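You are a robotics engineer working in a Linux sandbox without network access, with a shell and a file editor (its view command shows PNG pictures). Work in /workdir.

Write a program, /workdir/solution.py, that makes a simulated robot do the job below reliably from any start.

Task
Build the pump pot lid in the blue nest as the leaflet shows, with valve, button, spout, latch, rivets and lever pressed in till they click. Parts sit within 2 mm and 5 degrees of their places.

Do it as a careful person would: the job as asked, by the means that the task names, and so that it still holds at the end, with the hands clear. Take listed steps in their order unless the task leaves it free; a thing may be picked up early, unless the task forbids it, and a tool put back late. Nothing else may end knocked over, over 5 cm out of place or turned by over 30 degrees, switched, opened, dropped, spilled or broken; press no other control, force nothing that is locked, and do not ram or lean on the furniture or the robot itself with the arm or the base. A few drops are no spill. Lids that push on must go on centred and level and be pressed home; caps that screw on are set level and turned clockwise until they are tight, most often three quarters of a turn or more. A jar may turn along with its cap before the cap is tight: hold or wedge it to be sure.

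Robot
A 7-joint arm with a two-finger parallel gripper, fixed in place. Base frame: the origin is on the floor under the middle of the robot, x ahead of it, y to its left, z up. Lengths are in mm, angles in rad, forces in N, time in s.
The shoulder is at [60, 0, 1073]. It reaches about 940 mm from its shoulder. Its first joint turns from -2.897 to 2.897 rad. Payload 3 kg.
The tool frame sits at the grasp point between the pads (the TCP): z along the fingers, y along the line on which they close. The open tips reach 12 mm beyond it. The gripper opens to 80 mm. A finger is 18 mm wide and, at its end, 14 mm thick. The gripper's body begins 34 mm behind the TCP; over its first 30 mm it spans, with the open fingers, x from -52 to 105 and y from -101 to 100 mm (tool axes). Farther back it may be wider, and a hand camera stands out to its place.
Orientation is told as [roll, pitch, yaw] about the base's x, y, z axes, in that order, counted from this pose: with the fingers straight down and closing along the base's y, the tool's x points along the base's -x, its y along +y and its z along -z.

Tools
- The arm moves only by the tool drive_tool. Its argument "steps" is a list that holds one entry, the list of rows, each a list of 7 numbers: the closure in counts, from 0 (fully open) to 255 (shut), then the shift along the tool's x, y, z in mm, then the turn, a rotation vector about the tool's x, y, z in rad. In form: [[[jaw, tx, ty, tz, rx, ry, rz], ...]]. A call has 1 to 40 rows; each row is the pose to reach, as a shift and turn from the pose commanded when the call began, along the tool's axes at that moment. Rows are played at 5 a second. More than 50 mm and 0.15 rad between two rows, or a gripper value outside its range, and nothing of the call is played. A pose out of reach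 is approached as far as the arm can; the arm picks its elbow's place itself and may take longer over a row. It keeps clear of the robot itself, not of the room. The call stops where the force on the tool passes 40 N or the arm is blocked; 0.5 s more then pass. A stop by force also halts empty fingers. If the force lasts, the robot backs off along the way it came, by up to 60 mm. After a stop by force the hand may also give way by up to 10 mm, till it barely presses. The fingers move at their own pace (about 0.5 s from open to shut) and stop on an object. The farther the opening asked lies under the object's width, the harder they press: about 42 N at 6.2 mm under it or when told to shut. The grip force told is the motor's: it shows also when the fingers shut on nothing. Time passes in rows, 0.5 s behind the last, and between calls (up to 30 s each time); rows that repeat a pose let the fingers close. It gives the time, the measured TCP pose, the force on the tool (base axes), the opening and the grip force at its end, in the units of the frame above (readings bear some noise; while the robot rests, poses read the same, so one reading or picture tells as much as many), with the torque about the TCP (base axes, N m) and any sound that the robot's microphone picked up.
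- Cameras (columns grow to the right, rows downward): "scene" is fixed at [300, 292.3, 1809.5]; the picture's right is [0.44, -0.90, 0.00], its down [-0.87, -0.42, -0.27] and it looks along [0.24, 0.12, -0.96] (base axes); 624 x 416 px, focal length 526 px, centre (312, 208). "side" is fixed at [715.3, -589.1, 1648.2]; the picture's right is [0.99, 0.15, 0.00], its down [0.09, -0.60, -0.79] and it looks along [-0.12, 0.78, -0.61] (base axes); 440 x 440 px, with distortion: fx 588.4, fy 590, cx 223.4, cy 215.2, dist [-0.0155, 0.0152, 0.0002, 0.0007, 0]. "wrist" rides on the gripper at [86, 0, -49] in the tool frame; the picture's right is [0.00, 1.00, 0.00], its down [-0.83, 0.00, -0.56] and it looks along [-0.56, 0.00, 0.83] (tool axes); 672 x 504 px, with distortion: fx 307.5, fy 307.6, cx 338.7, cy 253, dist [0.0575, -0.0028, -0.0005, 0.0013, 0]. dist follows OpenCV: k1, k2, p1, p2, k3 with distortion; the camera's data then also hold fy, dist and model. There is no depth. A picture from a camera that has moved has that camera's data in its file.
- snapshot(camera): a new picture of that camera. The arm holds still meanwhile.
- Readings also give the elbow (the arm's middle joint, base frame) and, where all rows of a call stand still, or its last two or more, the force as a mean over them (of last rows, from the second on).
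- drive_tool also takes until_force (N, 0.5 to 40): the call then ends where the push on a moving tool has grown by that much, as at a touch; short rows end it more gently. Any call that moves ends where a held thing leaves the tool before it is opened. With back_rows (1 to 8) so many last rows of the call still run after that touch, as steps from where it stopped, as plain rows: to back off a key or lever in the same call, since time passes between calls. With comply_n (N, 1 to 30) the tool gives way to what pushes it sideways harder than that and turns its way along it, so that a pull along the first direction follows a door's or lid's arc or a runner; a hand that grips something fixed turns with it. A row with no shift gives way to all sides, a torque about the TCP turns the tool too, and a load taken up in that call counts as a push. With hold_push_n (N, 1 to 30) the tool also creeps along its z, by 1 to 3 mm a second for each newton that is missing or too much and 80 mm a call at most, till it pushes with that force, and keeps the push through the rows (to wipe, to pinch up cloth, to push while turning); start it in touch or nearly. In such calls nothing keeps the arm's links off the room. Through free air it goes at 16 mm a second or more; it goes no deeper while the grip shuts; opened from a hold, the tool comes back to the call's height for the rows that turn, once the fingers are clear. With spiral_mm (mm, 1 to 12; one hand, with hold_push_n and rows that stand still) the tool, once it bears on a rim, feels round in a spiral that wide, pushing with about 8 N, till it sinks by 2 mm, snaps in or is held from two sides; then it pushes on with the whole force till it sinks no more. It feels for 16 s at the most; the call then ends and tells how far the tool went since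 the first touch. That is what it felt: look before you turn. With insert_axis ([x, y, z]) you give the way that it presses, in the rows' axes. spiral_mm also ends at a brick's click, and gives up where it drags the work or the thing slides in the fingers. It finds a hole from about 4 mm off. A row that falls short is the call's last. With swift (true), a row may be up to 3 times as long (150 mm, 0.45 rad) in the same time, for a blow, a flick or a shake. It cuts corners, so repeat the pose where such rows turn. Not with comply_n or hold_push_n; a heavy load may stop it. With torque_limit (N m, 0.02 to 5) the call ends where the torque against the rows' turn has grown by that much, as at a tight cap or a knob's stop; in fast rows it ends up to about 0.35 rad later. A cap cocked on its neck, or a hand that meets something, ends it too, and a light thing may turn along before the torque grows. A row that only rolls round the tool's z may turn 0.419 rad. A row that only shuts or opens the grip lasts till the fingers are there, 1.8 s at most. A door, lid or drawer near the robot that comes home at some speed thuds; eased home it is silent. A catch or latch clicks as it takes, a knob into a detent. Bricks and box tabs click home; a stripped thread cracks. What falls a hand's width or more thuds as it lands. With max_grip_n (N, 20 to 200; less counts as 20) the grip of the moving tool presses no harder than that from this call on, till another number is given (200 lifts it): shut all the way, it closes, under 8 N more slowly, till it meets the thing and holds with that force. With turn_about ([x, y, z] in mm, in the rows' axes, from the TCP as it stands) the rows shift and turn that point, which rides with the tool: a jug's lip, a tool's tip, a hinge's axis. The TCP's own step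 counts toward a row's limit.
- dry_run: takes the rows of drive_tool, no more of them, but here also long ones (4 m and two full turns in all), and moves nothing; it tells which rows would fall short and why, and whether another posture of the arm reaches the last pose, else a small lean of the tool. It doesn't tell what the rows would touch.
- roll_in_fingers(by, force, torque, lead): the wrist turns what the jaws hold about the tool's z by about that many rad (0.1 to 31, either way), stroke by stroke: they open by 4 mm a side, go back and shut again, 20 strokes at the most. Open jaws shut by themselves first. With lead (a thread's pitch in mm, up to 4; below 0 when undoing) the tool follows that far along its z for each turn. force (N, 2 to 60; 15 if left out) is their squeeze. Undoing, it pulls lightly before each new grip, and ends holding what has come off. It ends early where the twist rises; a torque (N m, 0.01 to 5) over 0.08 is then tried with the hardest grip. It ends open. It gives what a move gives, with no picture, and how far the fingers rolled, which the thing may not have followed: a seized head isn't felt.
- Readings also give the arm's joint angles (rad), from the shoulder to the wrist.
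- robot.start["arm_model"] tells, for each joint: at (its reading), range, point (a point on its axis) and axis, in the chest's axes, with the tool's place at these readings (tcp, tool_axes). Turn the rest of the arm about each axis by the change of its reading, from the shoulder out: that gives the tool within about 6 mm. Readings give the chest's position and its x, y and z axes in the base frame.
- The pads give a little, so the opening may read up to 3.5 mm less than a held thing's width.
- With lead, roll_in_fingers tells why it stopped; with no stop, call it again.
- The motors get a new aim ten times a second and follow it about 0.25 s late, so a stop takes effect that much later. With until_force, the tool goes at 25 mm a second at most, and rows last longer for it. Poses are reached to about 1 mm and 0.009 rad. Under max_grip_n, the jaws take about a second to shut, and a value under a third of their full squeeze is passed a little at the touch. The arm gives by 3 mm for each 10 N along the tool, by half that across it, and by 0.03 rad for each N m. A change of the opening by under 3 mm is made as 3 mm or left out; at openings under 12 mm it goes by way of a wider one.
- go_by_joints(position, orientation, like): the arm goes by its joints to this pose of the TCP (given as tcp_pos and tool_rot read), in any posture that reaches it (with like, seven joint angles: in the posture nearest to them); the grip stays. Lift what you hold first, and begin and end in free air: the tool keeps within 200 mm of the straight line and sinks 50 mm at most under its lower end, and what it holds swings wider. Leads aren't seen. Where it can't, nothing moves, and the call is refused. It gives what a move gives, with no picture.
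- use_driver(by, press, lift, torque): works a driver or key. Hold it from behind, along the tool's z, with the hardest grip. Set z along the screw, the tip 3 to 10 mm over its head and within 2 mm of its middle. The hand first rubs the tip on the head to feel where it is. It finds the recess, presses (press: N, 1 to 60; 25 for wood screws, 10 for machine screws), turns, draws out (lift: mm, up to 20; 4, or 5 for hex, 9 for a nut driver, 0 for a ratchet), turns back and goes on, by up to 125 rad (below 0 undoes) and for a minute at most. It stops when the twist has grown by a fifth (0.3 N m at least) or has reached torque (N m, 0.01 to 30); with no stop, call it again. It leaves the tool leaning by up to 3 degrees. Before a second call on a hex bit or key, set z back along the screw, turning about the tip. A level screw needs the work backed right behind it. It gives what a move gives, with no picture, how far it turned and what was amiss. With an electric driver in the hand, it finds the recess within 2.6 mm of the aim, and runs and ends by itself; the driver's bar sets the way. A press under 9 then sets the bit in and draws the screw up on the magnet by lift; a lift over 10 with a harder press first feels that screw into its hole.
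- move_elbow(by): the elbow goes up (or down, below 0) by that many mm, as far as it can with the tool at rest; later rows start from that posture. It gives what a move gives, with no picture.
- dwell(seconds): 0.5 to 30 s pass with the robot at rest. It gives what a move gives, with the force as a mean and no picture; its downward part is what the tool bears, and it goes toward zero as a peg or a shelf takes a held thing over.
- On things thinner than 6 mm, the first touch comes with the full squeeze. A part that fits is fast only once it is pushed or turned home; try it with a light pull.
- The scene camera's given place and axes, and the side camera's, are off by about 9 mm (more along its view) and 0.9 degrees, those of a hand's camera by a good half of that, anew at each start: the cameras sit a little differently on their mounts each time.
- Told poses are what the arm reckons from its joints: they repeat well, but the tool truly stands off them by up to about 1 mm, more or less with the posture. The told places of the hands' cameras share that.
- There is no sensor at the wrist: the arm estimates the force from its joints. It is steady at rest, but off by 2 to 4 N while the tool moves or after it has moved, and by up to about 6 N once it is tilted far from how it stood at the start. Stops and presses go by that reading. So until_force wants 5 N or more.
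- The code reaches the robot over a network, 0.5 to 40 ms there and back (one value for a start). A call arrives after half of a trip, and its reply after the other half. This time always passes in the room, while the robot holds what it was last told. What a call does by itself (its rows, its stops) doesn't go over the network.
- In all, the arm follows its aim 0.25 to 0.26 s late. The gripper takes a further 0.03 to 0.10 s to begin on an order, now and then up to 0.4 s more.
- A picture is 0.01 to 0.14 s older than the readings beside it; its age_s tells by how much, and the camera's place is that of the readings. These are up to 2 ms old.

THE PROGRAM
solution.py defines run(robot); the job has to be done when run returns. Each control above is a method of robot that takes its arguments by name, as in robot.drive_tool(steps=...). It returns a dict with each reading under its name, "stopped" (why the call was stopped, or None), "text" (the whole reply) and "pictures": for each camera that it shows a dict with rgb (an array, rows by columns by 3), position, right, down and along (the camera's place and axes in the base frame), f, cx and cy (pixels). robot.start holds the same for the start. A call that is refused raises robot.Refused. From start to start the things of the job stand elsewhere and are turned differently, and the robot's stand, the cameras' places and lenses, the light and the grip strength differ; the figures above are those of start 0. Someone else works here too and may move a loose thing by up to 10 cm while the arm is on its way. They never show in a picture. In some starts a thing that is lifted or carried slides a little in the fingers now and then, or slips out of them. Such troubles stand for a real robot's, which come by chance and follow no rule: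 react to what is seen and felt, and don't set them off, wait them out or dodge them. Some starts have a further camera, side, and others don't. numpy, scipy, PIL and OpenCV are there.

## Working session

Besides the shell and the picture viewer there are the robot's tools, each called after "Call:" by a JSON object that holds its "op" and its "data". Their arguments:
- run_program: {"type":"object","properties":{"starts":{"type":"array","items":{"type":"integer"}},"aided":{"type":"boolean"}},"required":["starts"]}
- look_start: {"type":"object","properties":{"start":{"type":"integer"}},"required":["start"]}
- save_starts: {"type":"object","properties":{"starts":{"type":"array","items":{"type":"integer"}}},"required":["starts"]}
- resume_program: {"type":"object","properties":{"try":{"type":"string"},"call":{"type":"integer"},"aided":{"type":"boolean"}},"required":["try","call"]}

Start 0 reads:
t: 0.0
tcp_pos: [402.7, 137.0, 1003.8]
tool_rot: [0.0, 0.002, -0.005]
wrist_force: [0.0, 0.0, 0.0]
wrist_torque: [0.0, 0.0, 0.0]
gripper_width: 80.0
gripper_force: 0.0
joint angles: [0.365, -0.461, 0.016, 2.724, 0.009, 0.88, 0.379]
elbow: [-2.8, -22.9, 1393.0]
chest position: [-0.1, -0.0, 1073.1]
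chest axes: [[1.0, 0.0, 0.0], [0.0, 1.0, 0.0], [0.0, 0.0, 1.0]]
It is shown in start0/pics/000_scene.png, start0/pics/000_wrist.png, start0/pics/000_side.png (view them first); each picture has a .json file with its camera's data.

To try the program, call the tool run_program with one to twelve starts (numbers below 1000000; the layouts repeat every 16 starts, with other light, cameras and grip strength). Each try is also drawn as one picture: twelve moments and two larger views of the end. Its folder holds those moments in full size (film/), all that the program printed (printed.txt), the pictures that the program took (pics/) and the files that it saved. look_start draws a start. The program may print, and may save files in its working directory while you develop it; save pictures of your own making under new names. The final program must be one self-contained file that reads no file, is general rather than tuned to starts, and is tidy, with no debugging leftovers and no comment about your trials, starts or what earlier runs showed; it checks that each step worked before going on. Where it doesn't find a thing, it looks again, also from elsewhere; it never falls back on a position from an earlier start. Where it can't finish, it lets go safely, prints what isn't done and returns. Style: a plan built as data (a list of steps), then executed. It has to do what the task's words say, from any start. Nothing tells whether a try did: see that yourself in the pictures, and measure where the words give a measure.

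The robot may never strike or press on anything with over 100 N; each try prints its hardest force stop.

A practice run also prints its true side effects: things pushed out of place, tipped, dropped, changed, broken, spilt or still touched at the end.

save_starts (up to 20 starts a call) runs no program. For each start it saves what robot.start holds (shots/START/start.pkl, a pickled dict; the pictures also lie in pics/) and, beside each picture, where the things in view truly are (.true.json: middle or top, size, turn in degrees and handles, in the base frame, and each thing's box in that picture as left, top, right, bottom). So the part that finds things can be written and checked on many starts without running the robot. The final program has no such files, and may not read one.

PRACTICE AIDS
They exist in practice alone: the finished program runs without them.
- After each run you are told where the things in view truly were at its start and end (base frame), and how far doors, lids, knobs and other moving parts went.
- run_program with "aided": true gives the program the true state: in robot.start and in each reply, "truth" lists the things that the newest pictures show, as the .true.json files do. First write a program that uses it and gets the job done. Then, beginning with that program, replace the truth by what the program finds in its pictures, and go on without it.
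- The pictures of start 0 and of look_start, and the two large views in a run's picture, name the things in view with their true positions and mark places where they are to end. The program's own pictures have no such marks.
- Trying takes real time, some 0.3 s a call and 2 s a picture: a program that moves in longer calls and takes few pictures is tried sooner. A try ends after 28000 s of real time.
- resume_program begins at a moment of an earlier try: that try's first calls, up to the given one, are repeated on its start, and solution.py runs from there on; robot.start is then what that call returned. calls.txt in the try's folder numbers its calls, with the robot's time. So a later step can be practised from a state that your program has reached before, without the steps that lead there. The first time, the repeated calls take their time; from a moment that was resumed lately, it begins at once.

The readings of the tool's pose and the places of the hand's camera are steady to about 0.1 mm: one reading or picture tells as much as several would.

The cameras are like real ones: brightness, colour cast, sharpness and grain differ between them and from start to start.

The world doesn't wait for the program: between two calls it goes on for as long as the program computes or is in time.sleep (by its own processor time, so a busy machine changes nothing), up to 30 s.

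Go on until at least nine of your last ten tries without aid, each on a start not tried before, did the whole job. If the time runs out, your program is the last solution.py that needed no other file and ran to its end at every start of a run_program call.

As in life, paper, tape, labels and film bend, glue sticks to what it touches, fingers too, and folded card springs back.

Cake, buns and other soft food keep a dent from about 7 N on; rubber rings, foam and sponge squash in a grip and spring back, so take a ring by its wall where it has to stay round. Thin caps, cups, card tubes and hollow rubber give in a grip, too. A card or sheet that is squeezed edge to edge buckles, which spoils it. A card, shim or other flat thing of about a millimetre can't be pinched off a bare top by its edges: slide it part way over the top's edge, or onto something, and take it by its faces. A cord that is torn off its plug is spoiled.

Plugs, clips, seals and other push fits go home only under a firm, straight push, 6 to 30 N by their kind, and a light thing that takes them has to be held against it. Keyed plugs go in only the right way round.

```bash
cd /workdir; ls -laR . | head -50; cat start0/pics/*.json; nproc; free -g; python3 -c "import sys,numpy,scipy,cv2;print(sys.version,numpy.__version__,scipy.__version__,cv2.__version__)"
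```

```text
.:
total 16
drwxr-xr-x  4 agent agent 4096 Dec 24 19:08 .
drwxr-xr-x 22 root  root  4096 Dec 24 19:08 ..
drwxr-xr-x  2 agent agent 4096 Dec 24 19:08 pics
drwxr-xr-x  3 agent agent 4096 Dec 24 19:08 start0

./pics:
total 8
drwxr-xr-x 2 agent agent 4096 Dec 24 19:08 .
drwxr-xr-x 4 agent agent 4096 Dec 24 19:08 ..

./start0:
total 12
drwxr-xr-x 3 agent agent 4096 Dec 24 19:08 .
drwxr-xr-x 4 agent agent 4096 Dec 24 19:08 ..
drwxr-xr-x 2 agent agent 4096 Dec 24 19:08 pics

./start0/pics:
total 1196
drwxr-xr-x 2 agent agent   4096 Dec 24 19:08 .
drwxr-xr-x 3 agent agent   4096 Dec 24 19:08 ..
-rw-r--r-- 1 agent agent    193 Jan  1  1970 000_scene.json
-rw-r--r-- 1 agent agent 390083 Jan  1  1970 000_scene.png
-rw-r--r-- 1 agent agent    274 Jan  1  1970 000_side.json
-rw-r--r-- 1 agent agent 343915 Jan  1  1970 000_side.png
-rw-r--r-- 1 agent agent    273 Jan  1  1970 000_wrist.json
-rw-r--r-- 1 agent agent 464986 Jan  1  1970 000_wrist.png
{"position": [300.0, 292.3, 1809.5], "right": [0.4358, -0.9, 0.0], "down": [-0.8669, -0.4198, -0.2686], "along": [0.2418, 0.1171, -0.9632], "f": 526.4, "cx": 312.0, "cy": 208.0, "age_s": 0.109}{"position": [715.3, -589.1, 1648.2], "right": [0.9883, 0.1527, 0.0], "down": [0.0933, -0.6041, -0.7914], "along": [-0.1208, 0.7821, -0.6113], "f": 588.4, "cx": 223.4, "cy": 215.2, "fy": 590.0, "dist": [-0.0155, 0.0152, 0.0002, 0.0007, 0], "model": "radial", "age_s": 0.076}{"position": [316.5, 136.7, 1053.0], "right": [0.0049, 1.0, 0.0005], "down": [0.8287, -0.0044, 0.5597], "along": [0.5597, -0.0023, -0.8287], "f": 307.5, "cx": 338.7, "cy": 253.0, "fy": 307.6, "dist": [0.0575, -0.0028, -0.0005, 0.0013, 0], "model": "radial", "age_s": 0.022}2
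               total        used        free      shared  buff/cache   available
Mem:               3           0           3           0           0           3
Swap:              0           0           0
3.13.15 (main, Aug  5 2026, 12:25:43) [GCC 15.3.0] 2.3.5 1.16.1 4.12.0
```

View /workdir/start0/pics/000_scene.png

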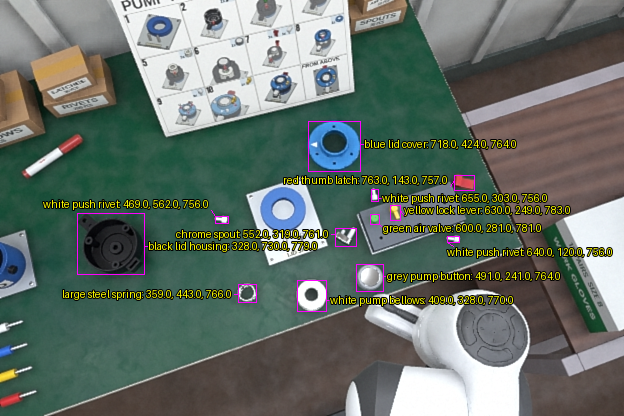

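View /workdir/start0/pics/000_wrist.png

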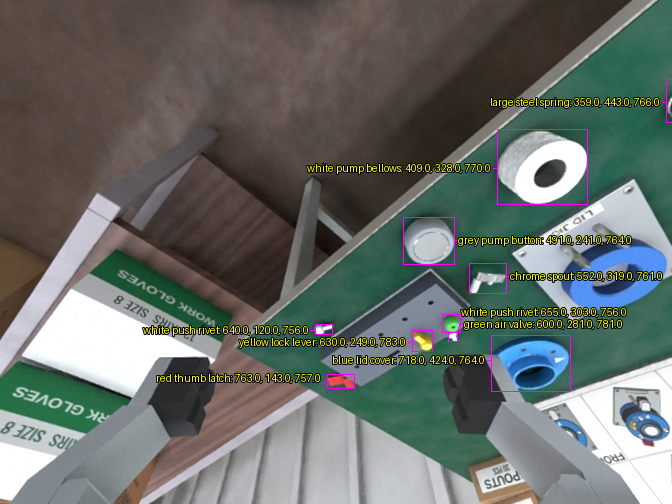

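View /workdir/start0/pics/000_side.png

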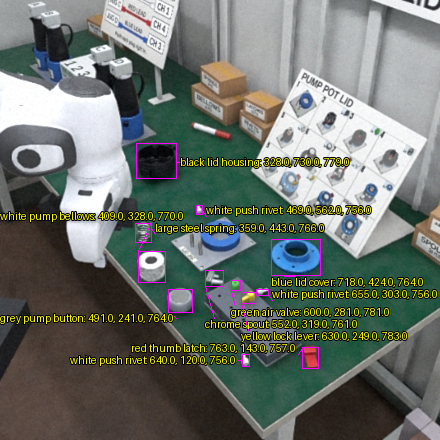

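Call:
{"op": "save_starts", "data": {"starts": [0,1,2,3,4,5,6,7,8,9,10,11,12,13,14,15]}}

```text
shots/0: start.pkl, pics/000_scene.true.json, pics/000_wrist.true.json, pics/000_side.true.json
shots/1: start.pkl, pics/000_scene.true.json, pics/000_wrist.true.json, pics/000_side.true.json
shots/2: start.pkl, pics/000_scene.true.json, pics/000_wrist.true.json, pics/000_side.true.json
shots/3: start.pkl, pics/000_scene.true.json, pics/000_wrist.true.json, pics/000_side.true.json
shots/4: start.pkl, pics/000_scene.true.json, pics/000_wrist.true.json, pics/000_side.true.json
shots/5: start.pkl, pics/000_scene.true.json, pics/000_wrist.true.json, pics/000_side.true.json
shots/6: start.pkl, pics/000_scene.true.json, pics/000_wrist.true.json, pics/000_side.true.json
shots/7: start.pkl, pics/000_scene.true.json, pics/000_wrist.true.json, pics/000_side.true.json
shots/8: start.pkl, pics/000_scene.true.json, pics/000_wrist.true.json, pics/000_side.true.json
shots/9: start.pkl, pics/000_scene.true.json, pics/000_wrist.true.json, pics/000_side.true.json
shots/10: start.pkl, pics/000_scene.true.json, pics/000_wrist.true.json, pics/000_side.true.json
shots/11: start.pkl, pics/000_scene.true.json, pics/000_wrist.true.json, pics/000_side.true.json
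shots/12: start.pkl, pics/000_scene.true.json, pics/000_wrist.true.json, pics/000_side.true.json
shots/13: start.pkl, pics/000_scene.true.json, pics/000_wrist.true.json, pics/000_side.true.json
shots/14: start.pkl, pics/000_scene.true.json, pics/000_wrist.true.json, pics/000_side.true.json
shots/15: start.pkl, pics/000_scene.true.json, pics/000_wrist.true.json, pics/000_side.true.json
```

```bash
cd /workdir; ls shots/0 shots/0/pics shots/1/pics; cat shots/0/pics/000_scene.true.json; python3 -c "
import pickle
d=pickle.load(open('shots/0/start.pkl','rb'))
for k,v in d.items():
    if k=='pictures':
        for c,p in v.items(): print(c,{a:(b if a!='rgb' else b.shape) for a,b in p.items()})
    else: print(k,v)
"
python3 - <<'E'
import pickle,cv2,numpy as np
for g in range(4):
    ims=[]
    for s in range(4*g,4*g+4):
        d=pickle.load(open(f'shots/{s}/start.pkl','rb'))
        im=d['pictures']['scene']['rgb'][:,:,::-1].copy()
        print(s,list(d['pictures']),im.shape,d['tcp_pos'],d['tool_rot'],d['pictures']['scene']['position'],d['pictures']['wrist']['rgb'].shape,d['pictures']['wrist']['f'])
        im=cv2.resize(im,(936,624),interpolation=cv2.INTER_CUBIC)
        cv2.putText(im,str(s),(5,25),0,1,(0,255,255),2)
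        ims.append(im)
    cv2.imwrite(f'/tmp/m{g}.png',np.vstack([np.hstack(ims[:2]),np.hstack(ims[2:])]))
E
```

```text
shots/0:
pics
start.pkl

shots/0/pics:
000_scene.json
000_scene.png
000_scene.true.json
000_side.json
000_side.png
000_side.true.json
000_wrist.json
000_wrist.png
000_wrist.true.json

shots/1/pics:
000_scene.json
000_scene.png
000_scene.true.json
000_side.json
000_side.png
000_side.true.json
000_wrist.json
000_wrist.png
000_wrist.true.json
{"time_s": 0.0, "things": [{"name": "black lid housing", "centre": [328.0, 730.0, 779.0], "size": [104.0, 155.0, 58.0], "yaw": 166.0, "tilt": 0, "foot_top_z": [750.0, 808.0], "handles": [[342.0, 787.0, 780.0]], "box": [77, 213, 144, 274]}, {"name": "large steel spring", "centre": [359.0, 443.0, 766.0], "size": [34.0, 34.0, 32.0], "yaw": 1.0, "tilt": 0, "foot_top_z": [750.0, 782.0], "box": [238, 284, 256, 302]}, {"name": "white pump bellows", "centre": [409.0, 328.0, 770.0], "size": [56.0, 56.0, 40.0], "yaw": -140.0, "tilt": 0, "foot_top_z": [750.0, 790.0], "box": [297, 280, 326, 311]}, {"name": "blue lid cover", "centre": [718.0, 424.0, 764.0], "size": [110.0, 110.0, 29.0], "yaw": -154.0, "tilt": 0, "foot_top_z": [750.0, 779.0], "handles": [[718.0, 424.0, 771.0]], "box": [308, 121, 360, 171]}, {"name": "green air valve", "centre": [600.0, 281.0, 781.0], "size": [18.0, 18.0, 23.0], "yaw": -45.0, "tilt": 0, "foot_top_z": [770.0, 793.0], "box": [370, 214, 379, 224]}, {"name": "grey pump button", "centre": [491.0, 241.0, 764.0], "size": [50.0, 50.0, 29.0], "yaw": -140.0, "tilt": 0, "foot_top_z": [750.0, 779.0], "box": [356, 264, 383, 291]}, {"name": "chrome spout", "centre": [552.0, 319.0, 761.0], "size": [22.0, 33.0, 37.0], "yaw": -25.0, "tilt": 90, "foot_top_z": [750.0, 772.0], "box": [335, 228, 356, 246]}, {"name":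 "red thumb latch", "centre": [763.0, 143.0, 757.0], "size": [24.0, 14.0, 40.0], "yaw": -166.0, "tilt": 90, "foot_top_z": [750.0, 763.0], "box": [454, 175, 474, 190]}, {"name": "white push rivet", "centre": [469.0, 562.0, 756.0], "size": [13.0, 13.0, 24.0], "yaw": 108.0, "tilt": 90, "foot_top_z": [750.0, 763.0], "box": [215, 216, 228, 223]}, {"name": "white push rivet", "centre": [640.0, 120.0, 756.0], "size": [13.0, 13.0, 24.0], "yaw": 111.0, "tilt": 90, "foot_top_z": [750.0, 763.0], "box": [447, 236, 459, 242]}, {"name": "white push rivet", "centre": [655.0, 303.0, 756.0], "size": [13.0, 13.0, 24.0], "yaw": 32.0, "tilt": 90, "foot_top_z": [750.0, 763.0], "box": [371, 189, 378, 201]}, {"name": "yellow lock lever", "centre": [630.0, 249.0, 783.0], "size": [15.0, 30.0, 23.0], "yaw": -45.0, "tilt": 0, "foot_top_z": [771.0, 794.0], "box": [390, 205, 400, 220]}]}stopped None
text t: 0.0
tcp_pos: [402.7, 137.0, 1003.8]
tool_rot: [0.0, 0.002, -0.005]
wrist_force: [0.0, 0.0, 0.0]
wrist_torque: [0.0, 0.0, 0.0]
gripper_width: 80.0
gripper_force: 0.0
joint angles: [0.365, -0.461, 0.016, 2.724, 0.009, 0.88, 0.379]
elbow: [-2.8, -22.9, 1393.0]
chest position: [-0.1, -0.0, 1073.1]
chest axes: [[1.0, 0.0, 0.0], [0.0, 1.0, 0.0], [0.0, 0.0, 1.0]]
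t 0.0
tcp_pos [402.7, 137.0, 1003.8]
tool_rot [0.0, 0.002, -0.005]
wrist_force [0.0, 0.0, 0.0]
wrist_torque [0.0, 0.0, 0.0]
gripper_width 80.0
gripper_force 0.0
joint angles [0.365, -0.461, 0.016, 2.724, 0.009, 0.88, 0.379]
elbow [-2.8, -22.9, 1393.0]
chest position [-0.1, -0.0, 1073.1]
chest axes [[1.0, 0.0, 0.0], [0.0, 1.0, 0.0], [0.0, 0.0, 1.0]]
scene {'position': array([ 300. ,  292.3, 1809.5]), 'right': array([ 0.4358, -0.9   ,  0.    ]), 'down': array([-0.8669, -0.4198, -0.2686]), 'along': array([ 0.2418,  0.1171, -0.9632]), 'f': 526.4, 'cx': 312.0, 'cy': 208.0, 'age_s': 0.109, 'rgb': (416, 624, 3)}
wrist {'position': array([ 316.5,  136.7, 1053. ]), 'right': array([4.9e-03, 1.0e+00, 5.0e-04]), 'down': array([ 0.8287, -0.0044,  0.5597]), 'along': array([ 0.5597, -0.0023, -0.8287]), 'f': 307.5, 'cx': 338.7, 'cy': 253.0, 'fy': 307.6, 'dist': array([ 0.0575, -0.0028, -0.0005,  0.0013,  0.    ]), 'model': 'radial', 'age_s': 0.022, 'rgb': (504, 672, 3)}
side {'position': array([ 715.3, -589.1, 1648.2]), 'right': array([0.9883, 0.1527, 0.    ]), 'down': array([ 0.0933, -0.6041, -0.7914]), 'along': array([-0.1208,  0.7821, -0.6113]), 'f': 588.4, 'cx': 223.4, 'cy': 215.2, 'fy': 590.0, 'dist': array([-0.0155,  0.0152,  0.0002,  0.0007,  0.    ]), 'model': 'radial', 'age_s': 0.076, 'rgb': (440, 440, 3)}
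arm_model {'at': [0.36512, -0.46112, 0.01536, 2.72481, 0.00942, 0.87947, 0.37804], 'range': [[-2.86234, 2.86234], [-1.72788, 1.72788], [-2.86234, 2.86234], [0.10472, 3.03687], [-2.86234, 2.86234], [-0.57596, 3.12414], [-3.64774, 2.07694]], 'point': [[60.0, 0.0, 0.0], [60.0, 0.0, 0.0], [-71.3, -50.2, 283.0], [-2.8, -22.6, 319.7], [321.1, 105.0, 137.9], [321.1, 105.0, 137.9], [402.9, 137.0, 30.7]], 'axis': [[0.0, 0.0, 1.0], [-0.3571, 0.9341, 0.0], [-0.4156, -0.1589, 0.8956], [-0.3699, 0.9291, -0.0068], [0.7164, 0.2805, -0.6389], [-0.3642, 0.9313, 0.0005], [-0.0017, -0.0002, -1.0]], 'slides': [False, False, False, False, False, False, False], 'tcp': [402.7, 137.0, -69.3], 'tool_axes': [[-1.0, 0.0053, 0.0017], [0.0053, 1.0, -0.0002], [-0.0017, -0.0002, -1.0]]}
0 ['scene', 'wrist', 'side'] (416, 624, 3) [402.7, 137.0, 1003.8] [0.0, 0.002, -0.005] [ 300.   292.3 1809.5] (504, 672, 3) 307.5
1 ['scene', 'wrist', 'side'] (416, 624, 3) [402.9, 79.3, 1109.0] [0.0, -0.002, 0.002] [ 132.5  511.  1832.8] (504, 672, 3) 307.5
2 ['scene', 'wrist', 'side'] (416, 624, 3) [374.2, 309.6, 1080.0] [0.0, -0.002, 0.002] [ 171.8  418.5 1733.5] (504, 672, 3) 307.5
3 ['scene', 'wrist', 'side'] (416, 624, 3) [391.9, 285.9, 1051.4] [0.0, 0.0, -0.002] [ 422.7  545.4 1845.4] (504, 672, 3) 307.5
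4 ['scene', 'wrist', 'side'] (416, 624, 3) [205.7, 426.9, 1018.0] [0.0, 0.0, 0.002] [ 413.3  239.5 1777.8] (504, 672, 3) 307.5
5 ['scene', 'wrist', 'side'] (416, 624, 3) [197.6, 485.5, 1037.1] [0.0, 0.0, 0.0] [ 287.7  359.6 1863.3] (504, 672, 3) 307.5
6 ['scene', 'wrist', 'side'] (416, 624, 3) [5.9, 484.9, 1102.0] [0.002, 0.0, 0.0] [ 118.2  280.  1737.9] (504, 672, 3) 307.5
7 ['scene', 'wrist', 'side'] (416, 624, 3) [448.5, 84.0, 1089.7] [0.0, 0.002, -0.002] [ 125.5  270.3 1750.3] (504, 672, 3) 307.5
8 ['scene', 'wrist', 'side'] (416, 624, 3) [477.5, 286.1, 1021.3] [-0.002, 0.002, 0.001] [  86.7  516.2 1732. ] (504, 672, 3) 307.5
9 ['scene', 'wrist', 'side'] (416, 624, 3) [165.0, 359.5, 1033.3] [-0.002, 0.0, 0.0] [ 216.8  297.1 1841.5] (504, 672, 3) 307.5
10 ['scene', 'wrist', 'side'] (416, 624, 3) [49.7, 556.0, 1109.7] [0.002, 0.0, 0.0] [  83.2  379.1 1722.6] (504, 672, 3) 307.5
11 ['scene', 'wrist', 'side'] (416, 624, 3) [392.9, 118.6, 1080.1] [0.0, 0.0, 0.0] [  43.2  442.7 1824.5] (504, 672, 3) 307.5
12 ['scene', 'wrist', 'side'] (416, 624, 3) [418.8, 221.7, 1062.5] [0.0, 0.0, -0.002] [ 330.7  340.4 1804.2] (504, 672, 3) 307.5
13 ['scene', 'wrist', 'side'] (416, 624, 3) [485.0, -178.6, 1043.5] [0.0, 0.0, 0.0] [ 361.6  107.3 1707.1] (504, 672, 3) 307.5
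14 ['scene', 'wrist', 'side'] (416, 624, 3) [299.1, 473.1, 1112.5] [0.0, 0.0, 0.0] [ 430.7  251.6 1798.6] (504, 672, 3) 307.5
15 ['scene', 'wrist', 'side'] (416, 624, 3) [347.4, 440.1, 1056.3] [0.002, -0.002, 0.0] [ 483.1  666.3 1852.6] (504, 672, 3) 307.5
```

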